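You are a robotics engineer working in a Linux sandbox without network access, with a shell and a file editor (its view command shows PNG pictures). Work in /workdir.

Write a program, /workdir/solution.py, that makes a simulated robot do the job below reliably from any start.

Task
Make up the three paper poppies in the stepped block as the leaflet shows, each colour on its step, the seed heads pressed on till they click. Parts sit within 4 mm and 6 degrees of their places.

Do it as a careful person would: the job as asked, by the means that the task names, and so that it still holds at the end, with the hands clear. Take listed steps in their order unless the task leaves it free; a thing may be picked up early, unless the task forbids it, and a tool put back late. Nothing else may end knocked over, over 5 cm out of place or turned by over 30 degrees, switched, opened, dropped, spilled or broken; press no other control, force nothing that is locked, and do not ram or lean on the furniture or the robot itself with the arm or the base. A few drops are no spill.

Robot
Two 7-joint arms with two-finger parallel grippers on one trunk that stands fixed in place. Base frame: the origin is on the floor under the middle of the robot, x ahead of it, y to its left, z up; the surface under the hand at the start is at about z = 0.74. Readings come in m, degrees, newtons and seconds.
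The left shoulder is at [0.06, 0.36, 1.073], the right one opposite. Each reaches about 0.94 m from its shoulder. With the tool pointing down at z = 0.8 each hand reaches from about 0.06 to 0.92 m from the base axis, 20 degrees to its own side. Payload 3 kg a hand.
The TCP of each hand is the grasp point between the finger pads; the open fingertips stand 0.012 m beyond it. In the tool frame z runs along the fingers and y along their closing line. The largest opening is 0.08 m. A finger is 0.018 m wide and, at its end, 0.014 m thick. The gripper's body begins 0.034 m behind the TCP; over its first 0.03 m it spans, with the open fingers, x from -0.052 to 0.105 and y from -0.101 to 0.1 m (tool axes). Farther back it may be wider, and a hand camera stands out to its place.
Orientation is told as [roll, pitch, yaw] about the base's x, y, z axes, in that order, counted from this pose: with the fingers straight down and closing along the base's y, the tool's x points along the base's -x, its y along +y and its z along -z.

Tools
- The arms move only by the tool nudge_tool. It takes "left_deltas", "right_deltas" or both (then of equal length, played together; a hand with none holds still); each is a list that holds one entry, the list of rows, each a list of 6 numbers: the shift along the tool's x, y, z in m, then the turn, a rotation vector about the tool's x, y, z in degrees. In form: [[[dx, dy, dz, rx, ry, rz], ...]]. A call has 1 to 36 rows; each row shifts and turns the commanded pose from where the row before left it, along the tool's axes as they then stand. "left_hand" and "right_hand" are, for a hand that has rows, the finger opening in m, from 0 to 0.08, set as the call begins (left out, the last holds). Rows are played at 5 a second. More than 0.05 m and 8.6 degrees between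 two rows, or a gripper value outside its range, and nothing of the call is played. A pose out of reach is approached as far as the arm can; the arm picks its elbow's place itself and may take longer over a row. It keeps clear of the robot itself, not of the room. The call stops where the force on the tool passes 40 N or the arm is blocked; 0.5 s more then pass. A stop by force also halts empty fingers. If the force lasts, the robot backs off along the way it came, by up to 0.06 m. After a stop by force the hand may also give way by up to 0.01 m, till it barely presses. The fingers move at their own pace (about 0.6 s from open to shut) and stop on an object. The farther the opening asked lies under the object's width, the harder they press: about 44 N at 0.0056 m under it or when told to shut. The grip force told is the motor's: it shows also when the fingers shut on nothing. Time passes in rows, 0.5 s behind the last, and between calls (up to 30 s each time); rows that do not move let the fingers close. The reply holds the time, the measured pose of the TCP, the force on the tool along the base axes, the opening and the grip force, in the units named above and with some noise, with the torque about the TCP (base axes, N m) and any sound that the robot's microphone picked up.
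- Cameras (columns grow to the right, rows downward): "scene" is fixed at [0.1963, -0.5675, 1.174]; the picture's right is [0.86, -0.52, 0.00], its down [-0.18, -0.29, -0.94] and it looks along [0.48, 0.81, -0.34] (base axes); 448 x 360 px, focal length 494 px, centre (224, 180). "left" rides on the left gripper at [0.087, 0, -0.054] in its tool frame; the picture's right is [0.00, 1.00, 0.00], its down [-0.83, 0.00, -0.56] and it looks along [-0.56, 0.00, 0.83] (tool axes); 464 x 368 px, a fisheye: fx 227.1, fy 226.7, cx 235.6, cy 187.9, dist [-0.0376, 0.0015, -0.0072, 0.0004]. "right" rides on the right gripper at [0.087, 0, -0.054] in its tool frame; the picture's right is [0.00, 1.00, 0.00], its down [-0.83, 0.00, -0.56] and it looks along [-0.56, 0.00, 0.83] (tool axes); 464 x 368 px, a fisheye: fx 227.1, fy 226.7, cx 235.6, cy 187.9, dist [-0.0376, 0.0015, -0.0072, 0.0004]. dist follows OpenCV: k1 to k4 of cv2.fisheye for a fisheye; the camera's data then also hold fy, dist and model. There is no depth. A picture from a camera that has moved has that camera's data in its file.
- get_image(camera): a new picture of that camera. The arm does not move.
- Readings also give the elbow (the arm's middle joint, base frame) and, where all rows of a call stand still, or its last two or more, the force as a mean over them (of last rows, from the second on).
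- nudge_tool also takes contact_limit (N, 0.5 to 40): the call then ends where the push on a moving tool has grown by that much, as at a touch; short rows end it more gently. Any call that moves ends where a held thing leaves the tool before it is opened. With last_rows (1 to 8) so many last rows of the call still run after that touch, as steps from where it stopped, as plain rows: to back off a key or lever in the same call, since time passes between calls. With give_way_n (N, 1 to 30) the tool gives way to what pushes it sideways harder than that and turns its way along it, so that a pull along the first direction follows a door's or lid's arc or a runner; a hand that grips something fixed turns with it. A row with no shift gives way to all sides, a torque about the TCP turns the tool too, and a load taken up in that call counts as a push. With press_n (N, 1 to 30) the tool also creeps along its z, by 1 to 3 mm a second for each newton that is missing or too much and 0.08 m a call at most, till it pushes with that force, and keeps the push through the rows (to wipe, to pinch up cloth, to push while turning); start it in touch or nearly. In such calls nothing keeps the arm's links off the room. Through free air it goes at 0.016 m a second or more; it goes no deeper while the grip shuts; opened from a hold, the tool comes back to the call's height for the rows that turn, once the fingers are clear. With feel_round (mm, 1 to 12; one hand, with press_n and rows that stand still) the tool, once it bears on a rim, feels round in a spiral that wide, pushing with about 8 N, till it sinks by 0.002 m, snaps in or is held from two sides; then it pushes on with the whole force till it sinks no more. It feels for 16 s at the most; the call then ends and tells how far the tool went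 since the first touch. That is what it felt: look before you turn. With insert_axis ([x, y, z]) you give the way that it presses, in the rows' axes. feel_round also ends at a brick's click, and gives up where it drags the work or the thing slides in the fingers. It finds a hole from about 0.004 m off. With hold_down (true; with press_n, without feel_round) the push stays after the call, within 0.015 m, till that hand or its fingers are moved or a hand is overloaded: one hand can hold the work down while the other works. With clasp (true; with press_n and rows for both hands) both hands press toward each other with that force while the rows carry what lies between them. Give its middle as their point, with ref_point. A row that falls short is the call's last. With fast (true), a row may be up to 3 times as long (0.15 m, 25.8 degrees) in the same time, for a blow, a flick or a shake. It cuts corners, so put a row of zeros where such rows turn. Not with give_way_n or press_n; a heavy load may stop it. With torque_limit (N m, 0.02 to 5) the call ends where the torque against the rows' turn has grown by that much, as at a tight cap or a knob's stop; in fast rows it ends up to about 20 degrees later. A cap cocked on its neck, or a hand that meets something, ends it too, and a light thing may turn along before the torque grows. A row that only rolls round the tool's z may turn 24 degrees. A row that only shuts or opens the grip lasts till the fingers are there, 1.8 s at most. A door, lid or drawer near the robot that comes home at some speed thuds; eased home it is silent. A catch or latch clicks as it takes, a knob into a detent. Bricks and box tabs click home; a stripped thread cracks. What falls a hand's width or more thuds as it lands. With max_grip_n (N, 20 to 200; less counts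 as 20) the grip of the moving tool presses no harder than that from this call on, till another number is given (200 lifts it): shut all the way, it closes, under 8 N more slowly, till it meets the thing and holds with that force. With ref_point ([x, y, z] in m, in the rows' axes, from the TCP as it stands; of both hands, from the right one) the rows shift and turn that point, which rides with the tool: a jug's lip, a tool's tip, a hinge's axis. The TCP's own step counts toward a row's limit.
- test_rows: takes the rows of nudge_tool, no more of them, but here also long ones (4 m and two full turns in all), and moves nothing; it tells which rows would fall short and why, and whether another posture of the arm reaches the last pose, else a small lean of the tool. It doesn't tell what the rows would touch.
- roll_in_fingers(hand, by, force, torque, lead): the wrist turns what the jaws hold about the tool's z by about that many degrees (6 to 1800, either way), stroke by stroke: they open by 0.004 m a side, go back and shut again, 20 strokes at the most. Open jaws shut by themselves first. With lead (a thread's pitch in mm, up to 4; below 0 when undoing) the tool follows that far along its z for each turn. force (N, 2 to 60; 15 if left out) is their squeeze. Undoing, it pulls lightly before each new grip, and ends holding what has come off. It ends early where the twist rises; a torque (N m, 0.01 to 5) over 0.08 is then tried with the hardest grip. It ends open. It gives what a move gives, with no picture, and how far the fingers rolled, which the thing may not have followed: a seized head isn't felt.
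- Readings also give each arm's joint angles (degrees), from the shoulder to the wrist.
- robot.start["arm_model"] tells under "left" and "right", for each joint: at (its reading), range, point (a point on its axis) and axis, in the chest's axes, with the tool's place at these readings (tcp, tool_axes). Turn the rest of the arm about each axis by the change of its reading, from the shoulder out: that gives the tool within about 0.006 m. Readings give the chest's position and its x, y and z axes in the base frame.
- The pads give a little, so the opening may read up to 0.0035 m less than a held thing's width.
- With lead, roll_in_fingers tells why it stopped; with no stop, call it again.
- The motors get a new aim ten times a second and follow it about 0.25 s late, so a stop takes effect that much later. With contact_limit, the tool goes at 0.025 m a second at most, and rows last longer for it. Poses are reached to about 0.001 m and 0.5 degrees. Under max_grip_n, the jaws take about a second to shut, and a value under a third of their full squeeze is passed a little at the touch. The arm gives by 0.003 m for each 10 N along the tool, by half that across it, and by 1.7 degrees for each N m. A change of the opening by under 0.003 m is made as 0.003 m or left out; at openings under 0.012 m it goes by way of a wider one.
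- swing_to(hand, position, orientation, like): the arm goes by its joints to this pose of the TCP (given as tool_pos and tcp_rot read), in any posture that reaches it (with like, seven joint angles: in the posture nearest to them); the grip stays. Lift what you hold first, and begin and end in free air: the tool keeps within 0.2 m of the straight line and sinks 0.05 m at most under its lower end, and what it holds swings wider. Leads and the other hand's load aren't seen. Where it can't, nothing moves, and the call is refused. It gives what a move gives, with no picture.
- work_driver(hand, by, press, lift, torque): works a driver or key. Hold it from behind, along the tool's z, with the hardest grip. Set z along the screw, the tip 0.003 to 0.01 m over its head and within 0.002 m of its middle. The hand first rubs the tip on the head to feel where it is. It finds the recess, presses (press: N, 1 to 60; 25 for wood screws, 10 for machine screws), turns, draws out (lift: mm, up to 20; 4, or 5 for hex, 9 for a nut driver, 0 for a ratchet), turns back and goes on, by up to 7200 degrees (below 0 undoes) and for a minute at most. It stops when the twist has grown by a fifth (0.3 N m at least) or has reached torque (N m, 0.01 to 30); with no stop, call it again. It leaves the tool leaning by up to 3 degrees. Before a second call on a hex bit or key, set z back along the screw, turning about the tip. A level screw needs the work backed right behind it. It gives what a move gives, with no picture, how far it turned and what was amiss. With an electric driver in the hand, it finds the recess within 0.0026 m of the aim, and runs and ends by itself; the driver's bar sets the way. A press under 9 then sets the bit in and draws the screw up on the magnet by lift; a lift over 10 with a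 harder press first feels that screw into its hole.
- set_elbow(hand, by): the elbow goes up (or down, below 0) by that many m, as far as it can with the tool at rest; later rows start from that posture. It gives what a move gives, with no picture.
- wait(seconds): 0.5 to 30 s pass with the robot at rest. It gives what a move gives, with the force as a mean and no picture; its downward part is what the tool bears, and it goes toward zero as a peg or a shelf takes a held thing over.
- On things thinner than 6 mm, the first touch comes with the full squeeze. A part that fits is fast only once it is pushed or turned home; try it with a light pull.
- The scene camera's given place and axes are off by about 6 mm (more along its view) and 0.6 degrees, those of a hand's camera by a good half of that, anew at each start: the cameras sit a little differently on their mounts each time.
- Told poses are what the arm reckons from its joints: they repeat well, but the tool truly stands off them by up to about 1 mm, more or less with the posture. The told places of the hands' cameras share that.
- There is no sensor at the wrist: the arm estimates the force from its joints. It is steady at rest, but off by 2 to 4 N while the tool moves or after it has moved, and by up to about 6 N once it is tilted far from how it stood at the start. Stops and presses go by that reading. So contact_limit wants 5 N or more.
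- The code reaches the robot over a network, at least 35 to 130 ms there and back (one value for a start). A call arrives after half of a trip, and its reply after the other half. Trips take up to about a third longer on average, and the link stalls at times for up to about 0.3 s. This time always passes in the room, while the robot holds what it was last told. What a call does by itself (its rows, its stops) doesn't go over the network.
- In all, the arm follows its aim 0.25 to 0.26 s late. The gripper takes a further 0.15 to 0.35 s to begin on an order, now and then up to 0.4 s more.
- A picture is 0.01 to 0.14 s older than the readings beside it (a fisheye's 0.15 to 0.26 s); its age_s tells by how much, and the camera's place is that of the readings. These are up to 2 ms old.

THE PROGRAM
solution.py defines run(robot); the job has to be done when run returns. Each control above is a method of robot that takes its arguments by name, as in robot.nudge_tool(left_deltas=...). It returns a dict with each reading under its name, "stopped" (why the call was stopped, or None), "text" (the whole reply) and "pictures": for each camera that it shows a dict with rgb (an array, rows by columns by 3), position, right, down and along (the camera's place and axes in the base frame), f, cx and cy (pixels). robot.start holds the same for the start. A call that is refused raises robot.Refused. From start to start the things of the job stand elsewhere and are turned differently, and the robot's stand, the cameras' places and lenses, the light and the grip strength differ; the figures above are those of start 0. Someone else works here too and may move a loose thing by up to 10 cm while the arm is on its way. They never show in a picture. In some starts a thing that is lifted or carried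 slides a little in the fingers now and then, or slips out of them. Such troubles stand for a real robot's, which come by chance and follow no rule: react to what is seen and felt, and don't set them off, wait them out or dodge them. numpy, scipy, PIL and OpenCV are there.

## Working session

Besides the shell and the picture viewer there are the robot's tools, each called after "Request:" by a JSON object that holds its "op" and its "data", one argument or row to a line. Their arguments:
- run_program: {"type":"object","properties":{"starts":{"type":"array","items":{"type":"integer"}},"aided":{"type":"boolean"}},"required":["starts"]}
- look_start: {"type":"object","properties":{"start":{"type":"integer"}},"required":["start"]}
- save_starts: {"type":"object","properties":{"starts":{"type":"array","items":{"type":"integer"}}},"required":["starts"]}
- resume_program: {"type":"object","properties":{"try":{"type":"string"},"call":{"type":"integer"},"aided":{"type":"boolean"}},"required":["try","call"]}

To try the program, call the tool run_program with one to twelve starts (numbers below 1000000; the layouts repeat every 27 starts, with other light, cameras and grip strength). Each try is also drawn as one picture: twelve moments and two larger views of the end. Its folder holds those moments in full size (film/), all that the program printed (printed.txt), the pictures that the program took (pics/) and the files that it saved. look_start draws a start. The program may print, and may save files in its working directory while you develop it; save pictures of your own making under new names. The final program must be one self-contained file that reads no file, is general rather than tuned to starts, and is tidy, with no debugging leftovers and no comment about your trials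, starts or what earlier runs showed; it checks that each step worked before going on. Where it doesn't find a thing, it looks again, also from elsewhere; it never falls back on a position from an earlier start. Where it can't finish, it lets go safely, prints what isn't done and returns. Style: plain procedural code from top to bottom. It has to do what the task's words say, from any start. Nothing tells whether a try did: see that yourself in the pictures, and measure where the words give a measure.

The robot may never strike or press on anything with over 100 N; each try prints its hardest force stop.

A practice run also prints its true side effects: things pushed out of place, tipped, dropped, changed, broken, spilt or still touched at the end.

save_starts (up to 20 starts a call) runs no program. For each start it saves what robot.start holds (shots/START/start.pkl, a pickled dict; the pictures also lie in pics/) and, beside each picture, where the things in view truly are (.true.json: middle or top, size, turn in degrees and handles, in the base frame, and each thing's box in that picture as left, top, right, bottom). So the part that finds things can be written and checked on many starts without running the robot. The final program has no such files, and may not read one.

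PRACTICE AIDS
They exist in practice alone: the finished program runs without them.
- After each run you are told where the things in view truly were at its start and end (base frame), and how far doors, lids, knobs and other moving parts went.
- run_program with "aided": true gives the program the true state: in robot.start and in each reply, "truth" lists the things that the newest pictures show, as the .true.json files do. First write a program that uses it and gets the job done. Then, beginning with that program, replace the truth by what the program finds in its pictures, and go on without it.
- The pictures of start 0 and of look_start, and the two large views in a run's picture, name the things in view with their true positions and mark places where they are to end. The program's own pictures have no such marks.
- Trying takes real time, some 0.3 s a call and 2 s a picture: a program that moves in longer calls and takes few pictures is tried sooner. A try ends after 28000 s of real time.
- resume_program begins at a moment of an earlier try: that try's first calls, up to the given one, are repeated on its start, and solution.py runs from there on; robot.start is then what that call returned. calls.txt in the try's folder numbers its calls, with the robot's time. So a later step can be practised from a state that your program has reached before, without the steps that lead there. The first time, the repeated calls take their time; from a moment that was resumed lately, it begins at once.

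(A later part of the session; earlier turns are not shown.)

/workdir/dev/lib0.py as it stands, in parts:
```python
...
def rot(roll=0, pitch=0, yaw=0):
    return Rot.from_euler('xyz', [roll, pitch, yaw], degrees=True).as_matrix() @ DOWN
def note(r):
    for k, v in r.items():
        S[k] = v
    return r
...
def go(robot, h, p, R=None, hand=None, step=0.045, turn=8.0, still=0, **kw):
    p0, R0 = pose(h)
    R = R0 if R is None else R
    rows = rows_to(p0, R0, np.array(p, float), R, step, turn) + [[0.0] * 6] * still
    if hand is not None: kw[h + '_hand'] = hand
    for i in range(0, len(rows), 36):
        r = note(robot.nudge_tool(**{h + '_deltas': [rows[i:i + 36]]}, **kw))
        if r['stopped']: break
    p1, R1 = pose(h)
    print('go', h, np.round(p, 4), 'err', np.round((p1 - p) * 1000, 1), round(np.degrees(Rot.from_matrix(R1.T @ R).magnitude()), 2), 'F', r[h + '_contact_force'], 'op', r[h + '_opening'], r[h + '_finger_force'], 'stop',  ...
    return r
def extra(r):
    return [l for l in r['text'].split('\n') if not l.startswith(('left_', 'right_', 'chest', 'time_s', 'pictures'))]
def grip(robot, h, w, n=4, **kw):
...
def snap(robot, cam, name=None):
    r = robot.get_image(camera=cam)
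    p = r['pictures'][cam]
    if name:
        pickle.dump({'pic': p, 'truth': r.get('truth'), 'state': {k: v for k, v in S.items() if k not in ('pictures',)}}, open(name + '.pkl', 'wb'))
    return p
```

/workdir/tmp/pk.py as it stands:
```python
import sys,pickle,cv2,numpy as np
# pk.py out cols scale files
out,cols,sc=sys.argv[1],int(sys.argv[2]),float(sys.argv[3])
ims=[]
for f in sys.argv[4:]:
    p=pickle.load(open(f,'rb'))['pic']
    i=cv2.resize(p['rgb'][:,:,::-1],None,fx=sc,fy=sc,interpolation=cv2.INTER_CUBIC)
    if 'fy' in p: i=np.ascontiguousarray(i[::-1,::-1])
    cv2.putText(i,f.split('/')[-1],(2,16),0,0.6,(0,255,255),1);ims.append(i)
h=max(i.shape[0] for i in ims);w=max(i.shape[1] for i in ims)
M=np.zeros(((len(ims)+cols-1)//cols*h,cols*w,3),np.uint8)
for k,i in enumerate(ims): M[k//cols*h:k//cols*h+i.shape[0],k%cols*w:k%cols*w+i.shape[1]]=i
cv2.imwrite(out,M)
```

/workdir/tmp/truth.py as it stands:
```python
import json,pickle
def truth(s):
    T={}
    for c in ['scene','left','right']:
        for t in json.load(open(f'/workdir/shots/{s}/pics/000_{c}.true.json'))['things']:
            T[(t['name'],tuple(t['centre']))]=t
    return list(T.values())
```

View /workdir/tmp/z.png

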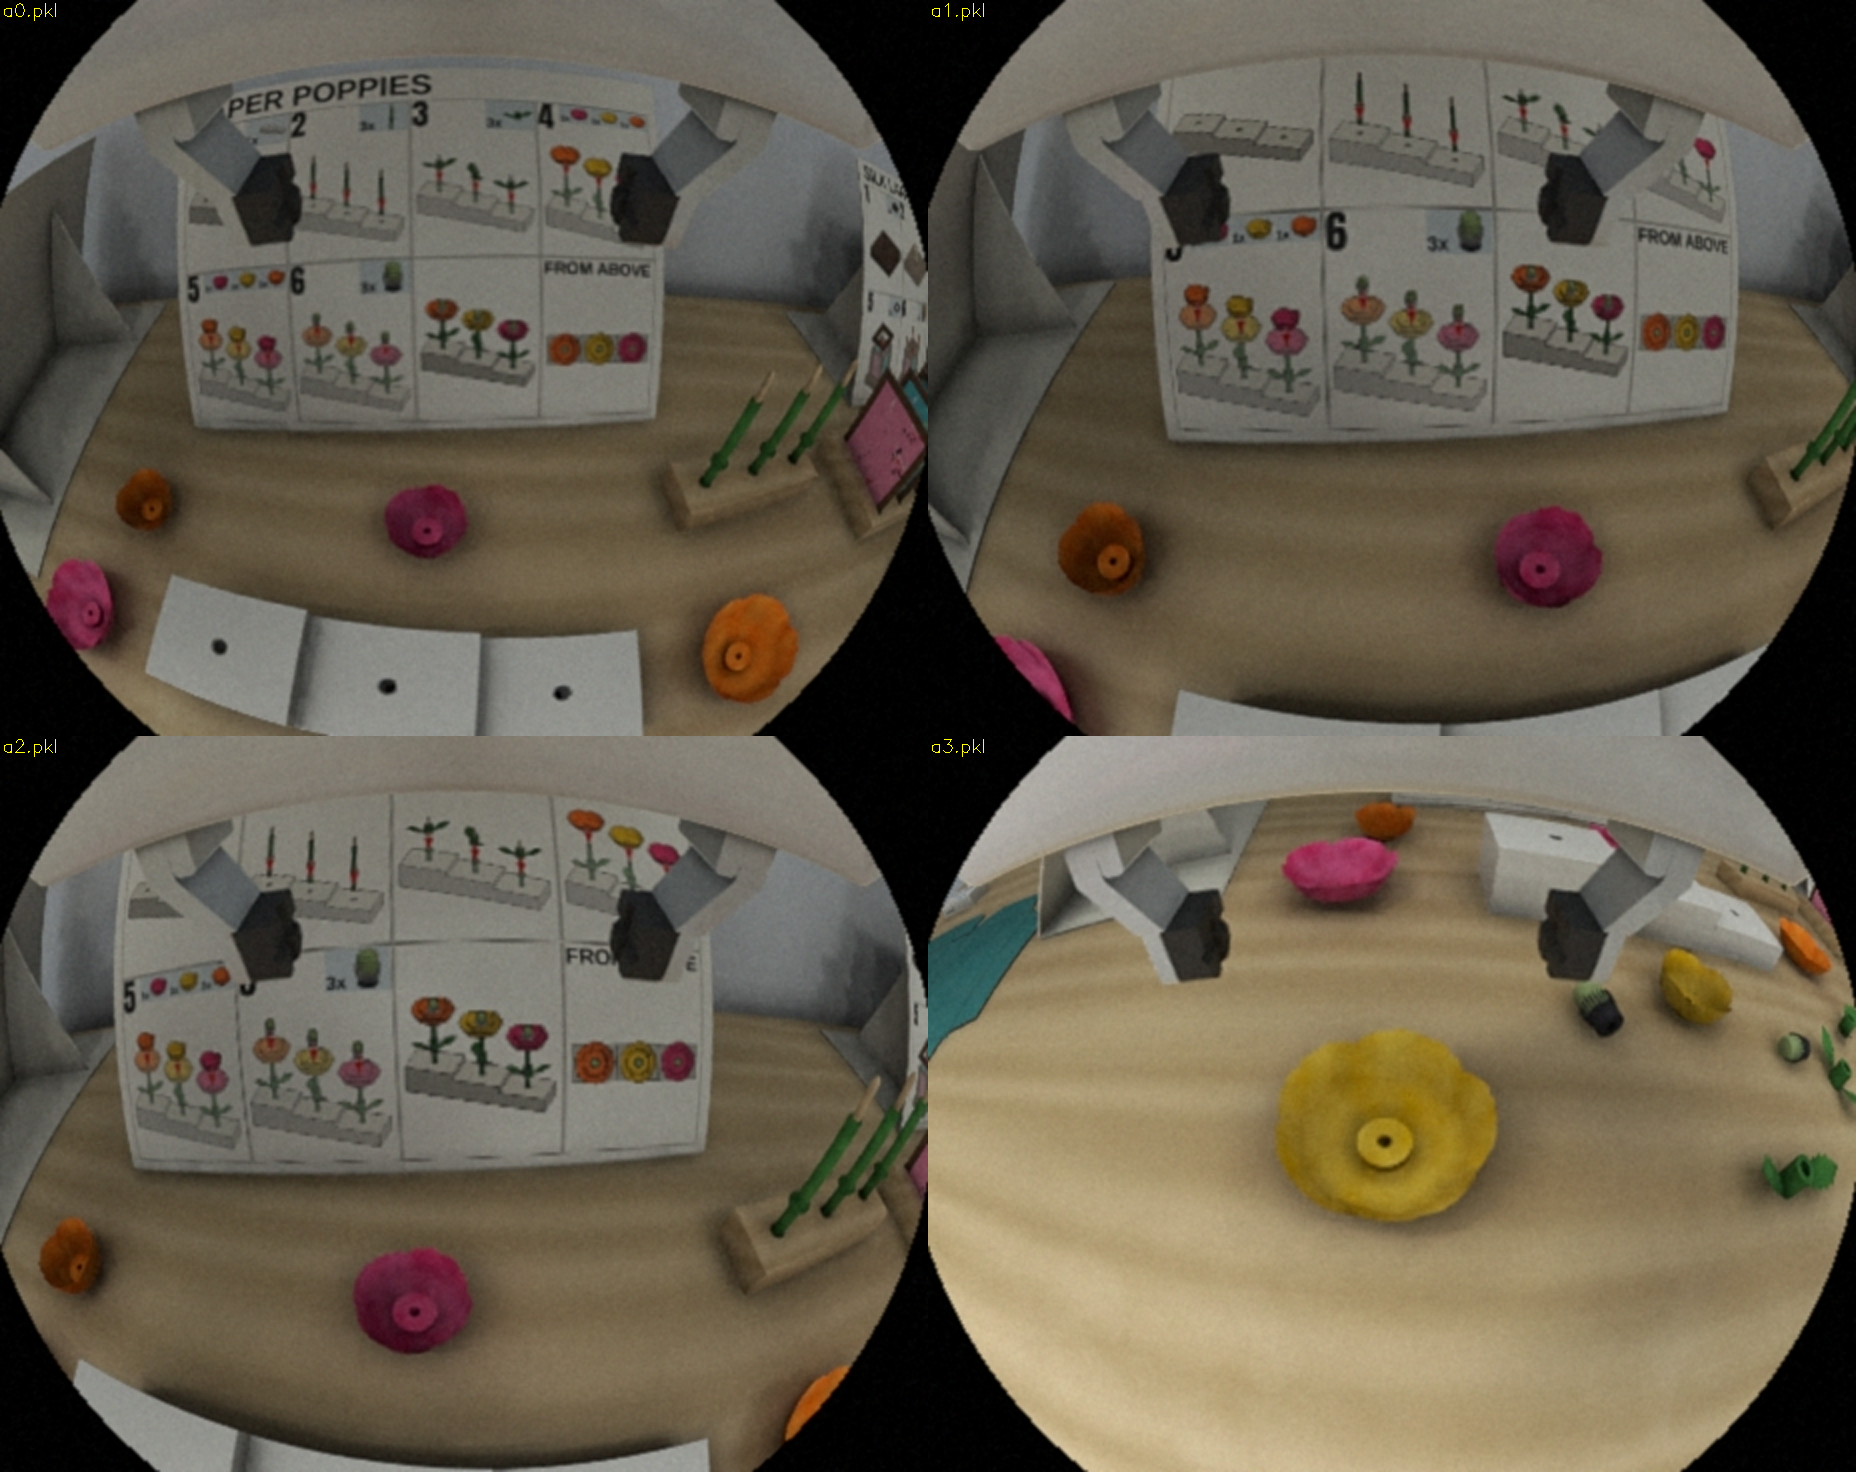

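View /workdir/tmp/z2.png

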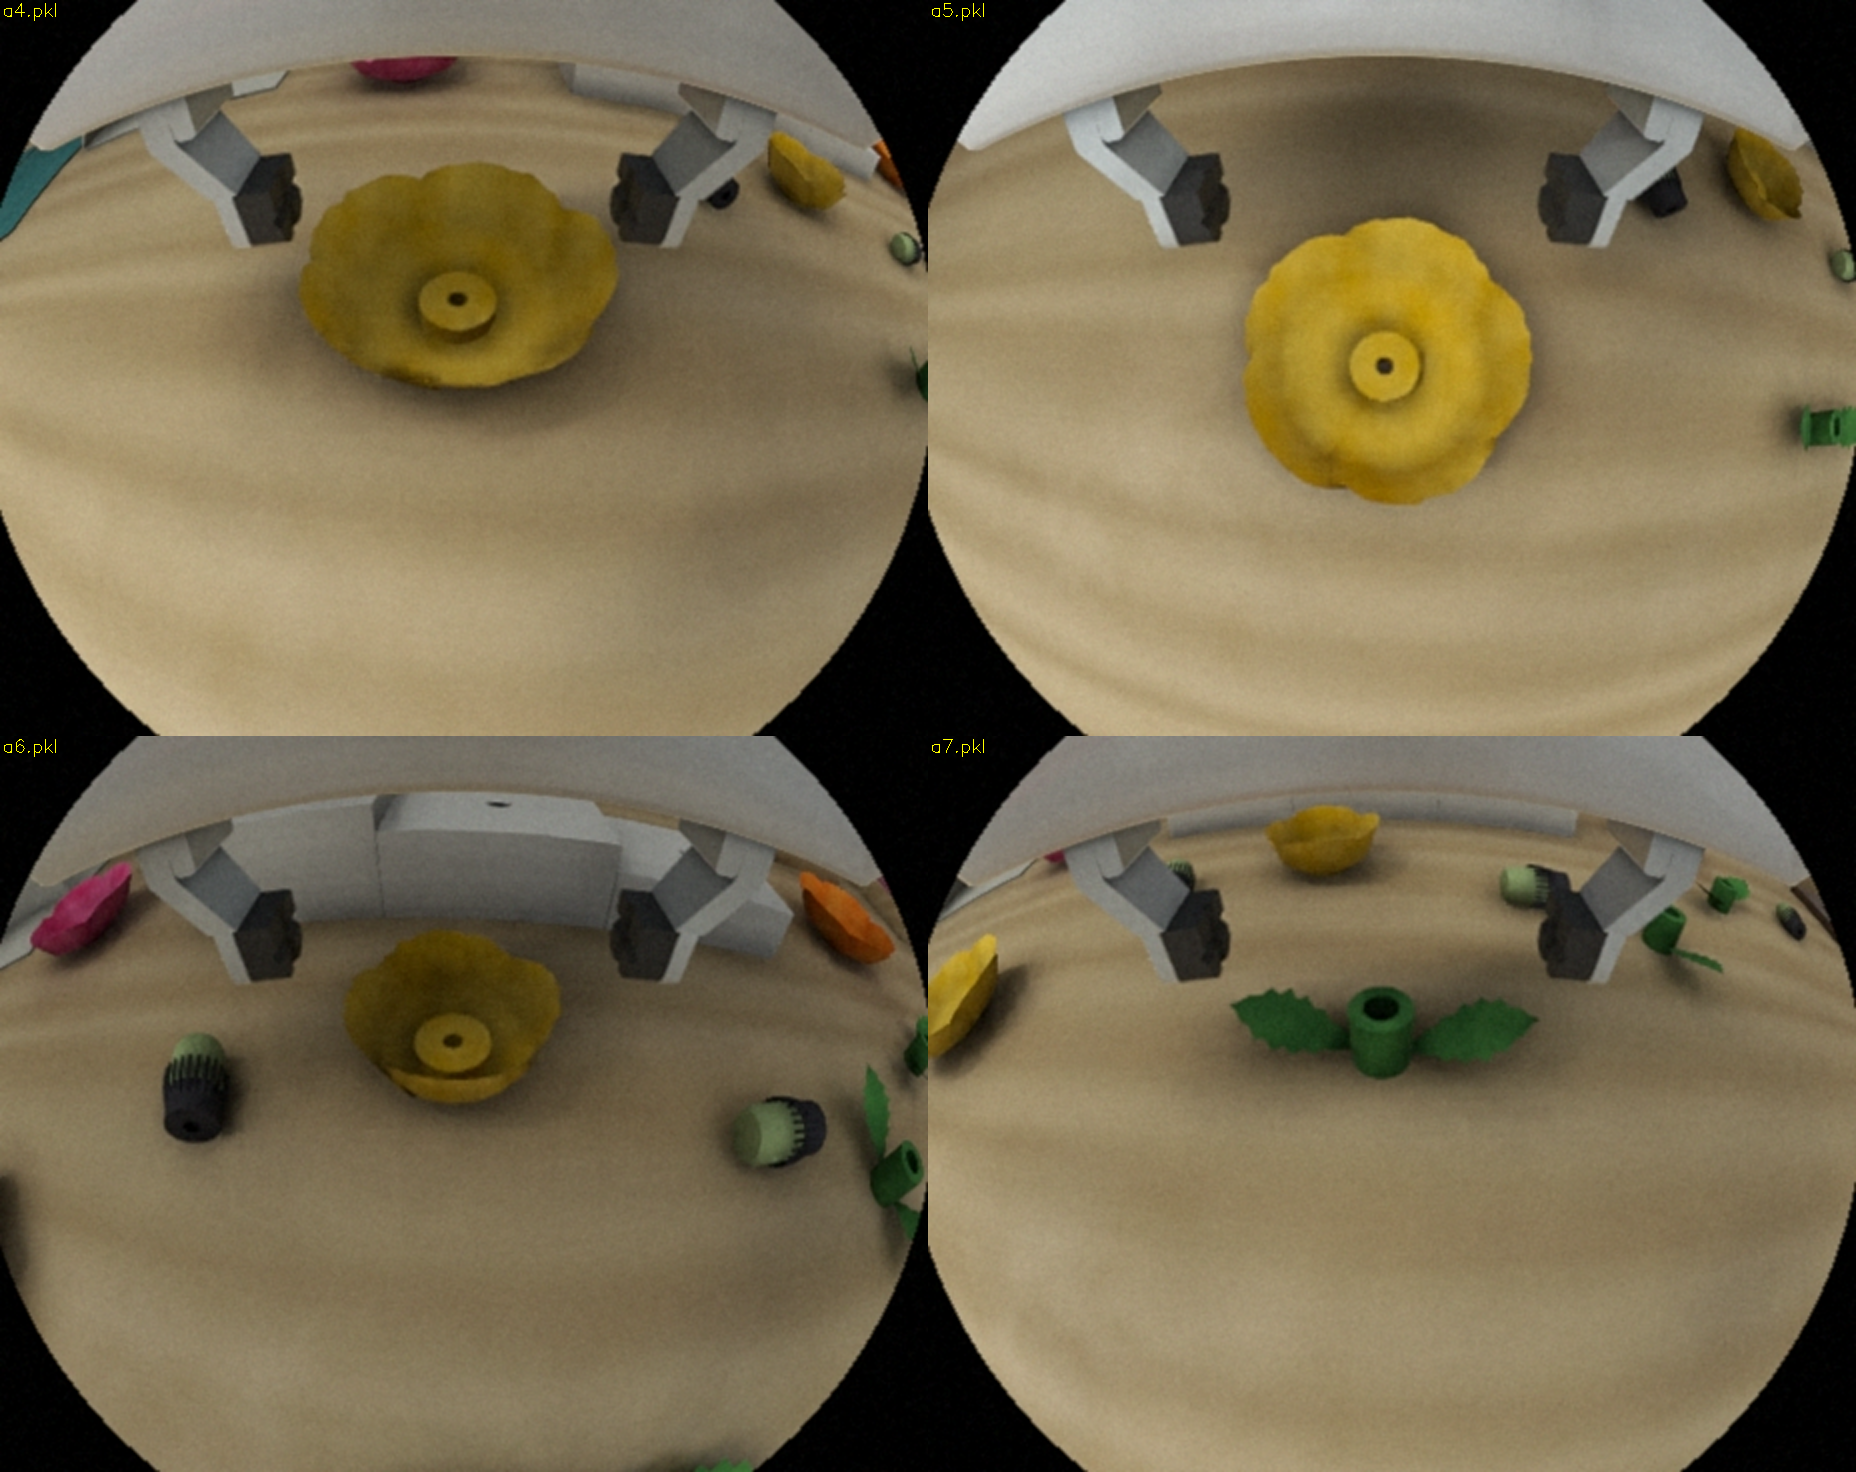

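```bash
cd /workdir; cat > dev/cam.py <<'E'
import numpy as np, cv2, pickle
def axes(c): return np.array([c['right'], c['down'], c['along']], float)
def project(c, P):
    q = (np.asarray(P, float) - c['position']) @ axes(c).T
    if 'dist' in c:
        r = np.hypot(q[..., 0], q[..., 1]) + 1e-12
        t = np.arctan2(r, q[..., 2]); k = c['dist']
        s = t * (1 + k[0] * t**2 + k[1] * t**4 + k[2] * t**6 + k[3] * t**8) / r
    else:
        s = 1 / q[..., 2]
    return np.stack([c['cx'] + c['f'] * q[..., 0] * s, c['cy'] + c.get('fy', c['f']) * q[..., 1] * s], -1)
def rays(c, uv):
    uv = np.asarray(uv, float)
    x = (uv[..., 0] - c['cx']) / c['f']; y = (uv[..., 1] - c['cy']) / c.get('fy', c['f'])
    if 'dist' in c:
        d = np.hypot(x, y) + 1e-12; t = d.copy(); k = c['dist']
        for _ in range(8):
            t = d / (1 + k[0] * t**2 + k[1] * t**4 + k[2] * t**6 + k[3] * t**8)
        v = np.stack([x / d * np.sin(t), y / d * np.sin(t), np.cos(t)], -1)
    else:
        v = np.stack([x, y, np.ones_like(x)], -1); v /= np.linalg.norm(v, axis=-1, keepdims=True)
    return v @ axes(c)
def on_z(c, uv, z):
    v = rays(c, uv); return c['position'] + v * ((z - c['position'][2]) / v[..., 2])[..., None]
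def tri(obs):
    A = np.zeros((3, 3)); b = np.zeros(3)
    for c, uv in obs:
        v = rays(c, uv); M = np.eye(3) - np.outer(v, v); A += M; b += M @ c['position']
    return np.linalg.solve(A, b)
def rect(c, o, ex, ey, w, h, mm):
    u, v = np.meshgrid(np.arange(w) - (w - 1) / 2, np.arange(h) - (h - 1) / 2)
    P = np.array(o) + (u[..., None] * np.array(ex) + v[..., None] * np.array(ey)) * mm / 1000
    m = project(c, P).astype(np.float32)
    return cv2.remap(c['rgb'], m[..., 0], m[..., 1], cv2.INTER_CUBIC)
def load(f): return pickle.load(open(f, 'rb'))['pic']
def U(x, y, sc=2, ox=0, oy=0):
    return np.array([463 - ((x - ox + .5) / sc - .5), 367 - ((y - oy + .5) / sc - .5)])
E
cat > tmp/t1.py <<'E'
import sys; sys.path.insert(0,'/workdir/dev')
from cam import *
np.set_printoptions(precision=4,suppress=True)
a=[load(f'/workdir/runs/004_start0/a{i}.pkl') for i in range(9)]
BL=tri([(a[0],U(195,429)),(a[1],U(1169,440,ox=928)),(a[2],U(135,1167,oy=736))])
BR=tri([(a[0],U(656,418)),(a[1],U(1728,412,ox=928)),(a[2],U(706,1152,oy=736))])
M=tri([(a[0],U(414,259)),(a[1],U(1496,209,ox=928)),(a[2],U(395,942,oy=736))])
print(BL,BR,M,np.linalg.norm(BL-BR))
ex=(BR-BL)/np.linalg.norm(BR-BL); ey=M-BL; ey-=ex*(ey@ex); print(np.linalg.norm(ey)); ey/=np.linalg.norm(ey); print(ex,ey)
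hole=tri([(a[3],U(1384,1141,ox=928,oy=736)),(a[4],U(458,299)),(a[5],U(1385,366,ox=928))]);print('large hub top',hole)
print('hub d',np.linalg.norm(on_z(a[5],U(1349,366,ox=928),hole[2])-on_z(a[5],U(1421,366,ox=928),hole[2])))
print('hole d',np.linalg.norm(on_z(a[5],U(1376,366,ox=928),hole[2])-on_z(a[5],U(1393.5,366,ox=928),hole[2])))
hole=tri([(a[0],U(427,531)),(a[1],U(1540,569,ox=928)),(a[2],U(414,1311,oy=736))]);print('small hub top',hole)
print(on_z(a[6],U(453,1041,oy=736),hole[2]),np.linalg.norm(on_z(a[6],U(415,1041,oy=736),hole[2])-on_z(a[6],U(490,1041,oy=736),hole[2])))
z=.76
for p,q in(((1348,1010),(1415,1010)),((1363,1008),(1400,1008))):
  print('collar',on_z(a[7],U(*p,ox=928,oy=736),z),on_z(a[7],U(*q,ox=928,oy=736),z))
for p,z in (((220,647),.794),((388,687),.782),((562,692),.77)): print(on_z(a[0],U(*p),z))
ims=[rect(a[i],(BL+BR)/2+ey*.11,ex,-ey,1400,900,.25) for i in(1,2)]
cv2.imwrite('/workdir/tmp/z.png',np.clip(ims[1][:,:,::-1]*1.7,0,255).astype(np.uint8))
E
python3 tmp/t1.py
python3 - <<'E'
import sys; sys.path.insert(0,'/workdir/dev')
from cam import *
ims=[]
for s in range(1,37):
    c=pickle.load(open(f'/workdir/shots/{s}/start.pkl','rb'))['pictures']['scene']
    i=rect(c,[.93,.25,.84],[0,-1,0],[-.6,0,-.8],280,170,2)[:,:,::-1].copy()
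    cv2.putText(i,str(s),(2,14),0,.5,(0,0,255));ims.append(i)
cv2.imwrite('/workdir/tmp/z2.png',np.vstack([np.hstack(ims[i:i+6]) for i in range(0,36,6)]))
E
```

```text
[0.8536 0.4407 0.7428] [0.87   0.0212 0.7424] [0.9313 0.2335 0.8627] 0.41978836327933255
0.13881580661435924
[ 0.0392 -0.9992 -0.0011] [0.501  0.0187 0.8652]
large hub top [0.4389 0.4501 0.7486]
hub d 0.022208020167378953
hole d 0.005385940645275191
small hub top [0.7666 0.2208 0.7477]
[0.5357 0.2562 0.7477] 0.020936220670754777
collar [0.4052 0.2357 0.76  ] [0.4051 0.2184 0.76  ]
collar [0.4059 0.2318 0.76  ] [0.4058 0.2222 0.76  ]
[0.656  0.3267 0.794 ]
[0.6507 0.234  0.782 ]
[0.6466 0.1416 0.77  ]
```

View /workdir/tmp/z.png

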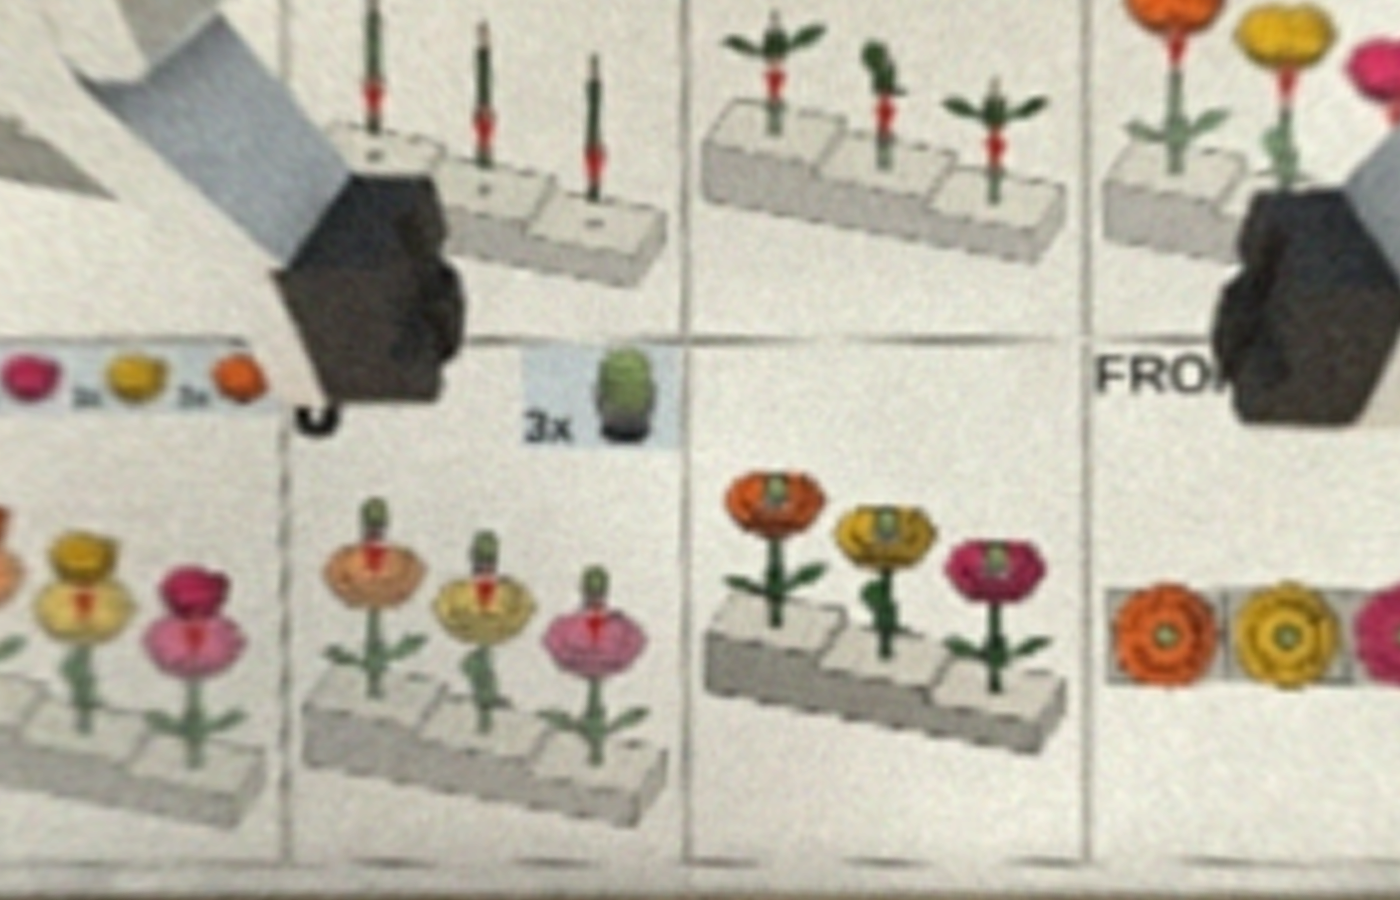

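View /workdir/tmp/z2.png

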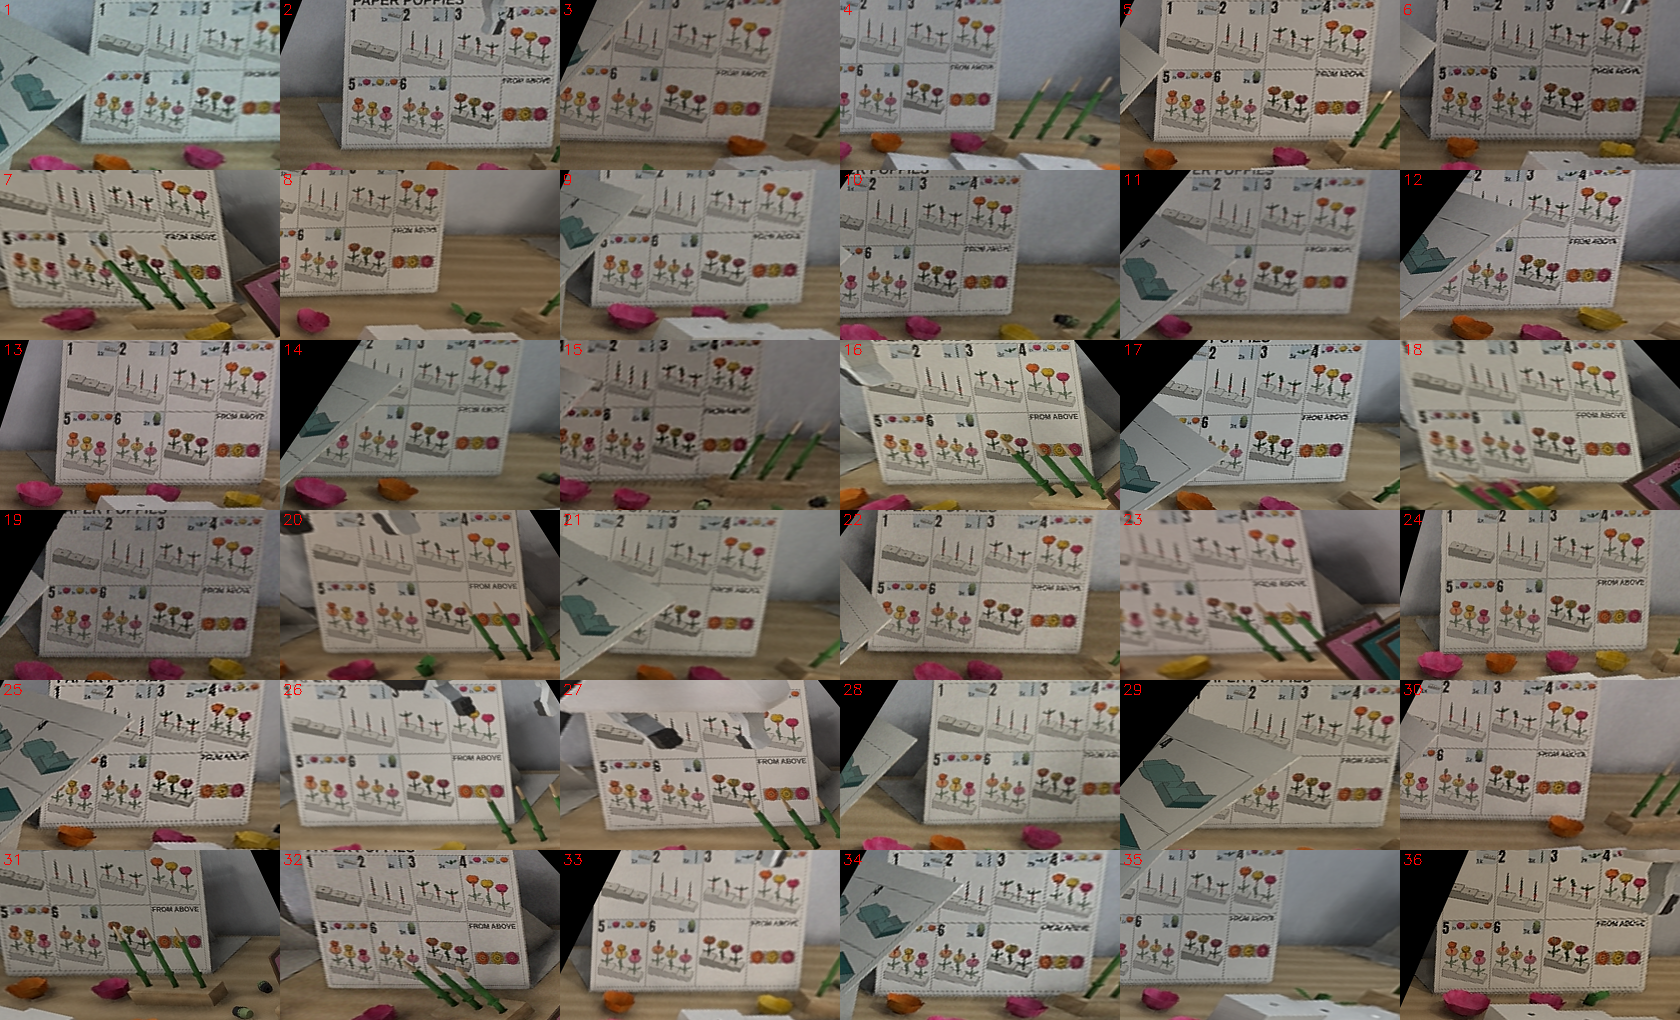

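```bash
cd /workdir
sed -i "s/if not l.startswith(('left_', 'right_', 'chest', 'time_s', 'pictures'))/if not l.startswith(('left_', 'right_', 'chest', 'time_s', 'pictures', 'left joints', 'right joints'))/" dev/lib0.py
cat > dev/e2.py <<'E'
def run(robot):
    note(robot.start)
    h='left'
    go(robot,'right',[0.45,-0.35,1.05])
    R=rot(0,0,0)
    go(robot,h,[0.5,0.3,0.95],R)
    def show(r): print('   ',r[h+'_tool_pos'],r[h+'_tcp_rot'],r[h+'_contact_force'],r['time_s'])
    for i in range(3): show(note(robot.nudge_tool(left_deltas=[[[0]*6]])))
    show(note(robot.wait(seconds=1)))
    print('steps x .3')
    for i in range(6): show(note(robot.nudge_tool(left_deltas=[[[0.0003,0,0,0,0,0]]])))
    print('steps y .3')
    for i in range(6): show(note(robot.nudge_tool(left_deltas=[[[0,0.0003,0,0,0,0]]])))
    print('back and forth')
    for i in range(6): show(note(robot.nudge_tool(left_deltas=[[[0,0.02*(-1)**i,0,0,0,0]]])))
    print('back and forth still')
    for i in range(4): show(note(robot.nudge_tool(left_deltas=[[[0,0.02*(-1)**i,0,0,0,0],[0]*6,[0]*6]])))
    r=robot.test_rows(left_deltas=[[[-0.4,0,0.1,0,0,0]]]); print(r['text'], list(r))
    r=robot.test_rows(left_deltas=[[[-0.1,0,0.1,0,0,0]]]); print(r['text'], list(r))
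    R=rot(0,-15,0)
    go(robot,h,[0.37,0.45,0.9],R)
    go(robot,h,[0.37,0.45,0.785],R)
    snap(robot,h,'b0')
    go(robot,h,[0.37,0.45,0.9],R)
    go(robot,h,[0.47,0.256,0.9],R)
    go(robot,h,[0.47,0.256,0.80],R)
    snap(robot,h,'b1')
    go(robot,h,[0.47,0.157,0.9],R)
    go(robot,h,[0.49,0.157,0.795],R)
    snap(robot,h,'b2')
    go(robot,h,[0.47,0.157,0.95],R)
    R=rot(0,-35,0)
    go(robot,h,[0.74,0.013,0.95],R)
    go(robot,h,[0.76,0.013,0.885],R)
    snap(robot,h,'b3')
    go(robot,h,[0.76,0.05,0.93],R)
    snap(robot,h,'b4')
    snap(robot,'scene','b5')
E
cat dev/lib0.py dev/e2.py > solution.py; cd tmp;  python3 -c "
from truth import truth
import numpy as np
for s in range(27):
    for t in truth(s):
        c=t['centre'];l=np.hypot(c[0]-.06,c[1]-.36);r=np.hypot(c[0]-.06,c[1]+.36)
        if 'stem' not in t['name'] and (l>.77): print(s,t['name'],c,t['yaw'],'L %.3f R %.3f'%(l,r))
"
```

```text
2 leaf collar [0.677, -0.11, 0.751] -3.0 L 0.776 R 0.666
2 seed head [0.81, -0.121, 0.749] 21.0 L 0.891 R 0.787
3 small orange petal cup [0.815, 0.207, 0.753] 93.0 L 0.770 R 0.944
3 small yellow petal cup [0.686, -0.108, 0.753] -57.0 L 0.782 R 0.675
3 seed head [0.76, -0.037, 0.749] 55.0 L 0.805 R 0.771
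4 small orange petal cup [0.834, 0.44, 0.753] -56.0 L 0.778 R 1.113
4 small pink petal cup [0.835, 0.282, 0.753] -145.0 L 0.779 R 1.006
4 seed head [0.863, 0.009, 0.749] 49.0 L 0.876 R 0.884
4 seed head [0.77, 0.004, 0.749] -109.0 L 0.794 R 0.798
5 seed head [0.87, -0.109, 0.749] 125.0 L 0.936 R 0.848
6 seed head [0.877, -0.052, 0.749] 9.0 L 0.915 R 0.873
7 small yellow petal cup [0.733, -0.054, 0.753] 5.0 L 0.790 R 0.739
8 leaf collar [0.831, 0.174, 0.751] -148.0 L 0.793 R 0.938
8 small yellow petal cup [0.731, -0.07, 0.753] 80.0 L 0.797 R 0.731
9 leaf collar [0.817, 0.184, 0.751] 113.0 L 0.777 R 0.932
10 seed head [0.848, 0.094, 0.749] -117.0 L 0.832 R 0.909
11 small yellow petal cup [0.708, -0.083, 0.753] -129.0 L 0.785 R 0.705
14 seed head [0.855, -0.016, 0.749] 22.0 L 0.879 R 0.866
15 small yellow petal cup [0.782, 0.002, 0.753] 11.0 L 0.806 R 0.808
17 seed head [0.74, -0.081, 0.749] 155.0 L 0.810 R 0.735
19 small yellow petal cup [0.802, 0.143, 0.753] -69.0 L 0.773 R 0.896
19 seed head [0.737, -0.043, 0.749] 4.0 L 0.788 R 0.748
21 small yellow petal cup [0.757, -0.065, 0.753] -3.0 L 0.816 R 0.757
22 seed head [0.806, -0.132, 0.749] 116.0 L 0.894 R 0.780
24 seed head [0.69, -0.109, 0.749] 6.0 L 0.785 R 0.678
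25 seed head [0.824, 0.007, 0.749] -132.0 L 0.842 R 0.848
```

Request:
{"op": "run_program", "data": {
  "starts": [0],
  "aided": true
}}

```text
start 0: the program ran to its end; ended at 43 s after 47 calls; force stops 0; side effects: none; picture: runs/005_start0/film.png
truly, at the start (base frame, m): stepped block middle [0.649, 0.236, 0.767], turned -93.0 degrees; poppy stem middle [0.783, 0.013, 0.814], turned -85.0 degrees; leaf collar middle [0.482, 0.094, 0.751], turned -173.0 degrees; large orange petal cup middle [0.643, 0.011, 0.754], turned 101.0 degrees; small orange petal cup middle [0.758, 0.451, 0.753], turned -163.0 degrees; poppy stem middle [0.787, -0.038, 0.814], turned -85.0 degrees; leaf collar middle [0.545, 0.006, 0.751], turned 119.0 degrees; large yellow petal cup middle [0.441, 0.45, 0.754], turned 124.0 degrees; small yellow petal cup middle [0.538, 0.256, 0.753], turned 4.0 degrees; poppy stem middle [0.792, -0.09, 0.814], turned -85.0 degrees; leaf collar middle [0.408, 0.226, 0.751], turned 86.0 degrees; large pink petal cup middle [0.647, 0.482, 0.754], turned 48.0 degrees; small pink petal cup middle [0.766, 0.222, 0.753], turned -37.0 degrees; seed head middle [0.523, 0.334, 0.749], turned 15.0 degrees; seed head middle [0.505, 0.157, 0.749], turned 93.0 degrees; seed head middle [0.551, -0.087, 0.749], turned -5.0 degrees
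truly, at the end (base frame, m): stepped block middle [0.649, 0.236, 0.767], turned -93.0 degrees; poppy stem middle [0.783, 0.013, 0.814], turned -85.0 degrees; leaf collar middle [0.482, 0.094, 0.751], turned -173.0 degrees; large orange petal cup middle [0.643, 0.011, 0.754], turned 101.0 degrees; small orange petal cup middle [0.758, 0.451, 0.753], turned -163.0 degrees; poppy stem middle [0.787, -0.038, 0.814], turned -85.0 degrees; leaf collar middle [0.545, 0.006, 0.751], turned 119.0 degrees; large yellow petal cup middle [0.441, 0.45, 0.754], turned 124.0 degrees; small yellow petal cup middle [0.538, 0.256, 0.753], turned 4.0 degrees; poppy stem middle [0.792, -0.09, 0.814], turned -85.0 degrees; leaf collar middle [0.408, 0.226, 0.751], turned 86.0 degrees; large pink petal cup middle [0.647, 0.482, 0.754], turned 48.0 degrees; small pink petal cup middle [0.766, 0.222, 0.753], turned -37.0 degrees; seed head middle [0.523, 0.334, 0.749], turned 15.0 degrees; seed head middle [0.505, 0.157, 0.749], turned 93.0 degrees; seed head middle [0.551, -0.087, 0.749], turned -5.0 degrees
3.5
    [0.4988, 0.3007, 0.95] [0.0, 0.0, 0.1] [0.1, -0.9, 1.8] 14.2
    [0.4988, 0.3007, 0.95] [0.0, 0.0, 0.1] [-0.1, -0.9, 1.9] 15.0
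    [0.4988, 0.3007, 0.95] [0.0, 0.0, 0.1] [0.0, -0.8, 1.9] 15.8
back and forth
    [0.4981, 0.3212, 0.9503] [-0.1, 0.0, 0.0] [0.0, -1.0, -0.5] 16.5
    [0.4987, 0.3009, 0.9499] [0.1, 0.0, 0.1] [0.1, -2.4, 0.7] 17.3
    [0.4984, 0.321, 0.95] [-0.1, 0.0, 0.0] [-1.8, -0.9, 1.9] 18.0
    [0.4988, 0.3019, 0.9499] [0.1, 0.0, 0.1] [-1.1, -1.0, 2.8] 18.8
    [0.4982, 0.3216, 0.9503] [-0.1, 0.0, 0.0] [-1.6, -0.9, 0.8] 19.6
    [0.4984, 0.3017, 0.9503] [0.1, 0.0, 0.1] [0.4, -1.8, 0.2] 20.3
back and forth still
    [0.4986, 0.3215, 0.9503] [0.0, 0.0, 0.0] [0.9, -3.6, 1.7] 21.4
    [0.4984, 0.3012, 0.9502] [0.0, 0.0, 0.1] [0.0, -0.2, 2.4] 22.6
    [0.4982, 0.3219, 0.9504] [0.0, 0.0, 0.0] [-0.2, -0.5, 1.5] 23.8
    [0.4984, 0.3012, 0.9503] [0.0, 0.0, 0.1] [-1.3, -1.6, 1.2] 24.9
left hand would fall short: row 1 (row 1: the arm is stretched; short by 0.035 m and 0.0 degrees; no clear posture reaches the last pose from here; it does with the tool turned by [0.0, -30.0, 0.0] degrees about the base axes) ['stopped', 'text', 'left hand would fall short', 'truth', 'pictures']
every row is in reach ['stopped', 'text', 'every row is in reach', 'truth', 'pictures']
go left [0.37 0.45 0.9 ] err [0.5 1.2 0. ] 0.49 F [0.2, -0.8, 0.3] op 0.0799 0.0 stop None t 28.8 [] []
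go left [0.37  0.45  0.785] err [-0.1  0.1 -0.2] 0.45 F [0.8, -1.2, 0.6] op 0.0799 0.0 stop None t 30.3 [] []
go left [0.37 0.45 0.9 ] err [0.2 0.7 0.1] 0.32 F [-0.7, -2.8, -0.5] op 0.0799 0.1 stop None t 31.9 [] []
go left [0.47  0.256 0.9  ] err [-0.4 -1.1 -0.4] 0.23 F [1.4, -1.7, 1.1] op 0.0799 0.0 stop None t 33.5 [] []
go left [0.47  0.256 0.8  ] err [-0.2 -0.3  0.1] 0.25 F [-1.4, -0.6, 0.4] op 0.0799 0.1 stop None t 34.6 [] []
go left [0.47  0.157 0.9  ] err [-0.2  0.3  1.1] 0.14 F [0.2, -1.1, -0.1] op 0.0799 0.0 stop None t 36.1 [] []
go left [0.49  0.157 0.795] err [ 0.9 -0.1 -0.7] 0.29 F [-0.1, 0.5, 0.1] op 0.0799 0.0 stop None t 37.2 [] []
go left [0.47  0.157 0.95 ] err [-1.3 -0.2  0.5] 0.45 F [-0.9, -3.4, -1.7] op 0.0799 0.1 stop None t 38.6 [] []
go left [0.74  0.013 0.95 ] err [ 0.   1.2 -1.1] 0.48 F [1.4, -0.9, 2.2] op 0.0799 0.1 stop None t 40.6 [] []
go left [0.76  0.013 0.885] err [ 0.8 -1.   0.7] 0.39 F [-0.9, -0.3, 2.7] op 0.0799 0.0 stop None t 41.5 [] []
go left [0.76 0.05 0.93] err [-0.6  0.4 -0.9] 0.35 F [0.2, -1.6, 0.9] op 0.0799 0.0 stop None t 42.5 [] []
```

```bash
cd /workdir; head -22 runs/005_start0/printed.txt | cut -c1-120; python3 tmp/pk.py tmp/z.png 2 2 runs/005_start0/b[0-3].pkl
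```

```text
go right [ 0.45 -0.35  1.05] err [ 0.1 -0.5 -0.6] 0.25 F [1.2, 0.1, -0.2] op 0.0799 0.0 stop None t 1.6 [] []
go left [0.5  0.3  0.95] err [ 0.  -0.4  0.2] 0.1 F [-0.6, -1.7, 1.7] op 0.0799 0.1 stop None t 2.9 [] []
    [0.5002, 0.2997, 0.9501] [0.0, 0.0, 0.0] [-0.9, -2.2, 0.8] 3.7
    [0.5002, 0.2997, 0.9502] [0.0, 0.0, 0.0] [-0.9, -2.1, 0.9] 4.4
    [0.5002, 0.2997, 0.9502] [0.0, 0.0, 0.0] [-0.8, -2.2, 0.8] 5.2
    [0.5002, 0.2997, 0.9502] [0.0, 0.0, 0.0] [-0.8, -2.3, 0.9] 6.7
steps x .3
    [0.5002, 0.2997, 0.9502] [0.0, 0.0, 0.0] [-0.9, -2.1, 0.9] 7.5
    [0.5002, 0.2997, 0.9502] [0.0, 0.0, 0.0] [-1.0, -2.3, 1.0] 8.2
    [0.5002, 0.2997, 0.9502] [0.0, 0.0, 0.0] [-0.8, -2.3, 1.0] 9.0
    [0.499, 0.2994, 0.95] [0.0, 0.0, 0.1] [-0.6, -1.3, 2.1] 9.7
    [0.499, 0.2995, 0.9499] [0.0, 0.0, 0.1] [-0.6, -1.6, 2.1] 10.5
    [0.499, 0.2995, 0.9499] [0.0, 0.0, 0.1] [-0.6, -1.5, 2.2] 11.2
steps y .3
    [0.4985, 0.3001, 0.9499] [0.0, 0.0, 0.1] [0.4, -0.6, 2.1] 12.0
    [0.4985, 0.3, 0.95] [0.0, 0.0, 0.1] [0.5, -0.6, 2.0] 12.7
    [0.4989, 0.3008, 0.95] [0.0, 0.0, 0.1] [0.1, -0.8, 1.9] 13.5
    [0.4988, 0.3007, 0.95] [0.0, 0.0, 0.1] [0.1, -0.9, 1.8] 14.2
    [0.4988, 0.3007, 0.95] [0.0, 0.0, 0.1] [-0.1, -0.9, 1.9] 15.0
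    [0.4988, 0.3007, 0.95] [0.0, 0.0, 0.1] [0.0, -0.8, 1.9] 15.8
back and forth
    [0.4981, 0.3212, 0.9503] [-0.1, 0.0, 0.0] [0.0, -1.0, -0.5] 16.5
```

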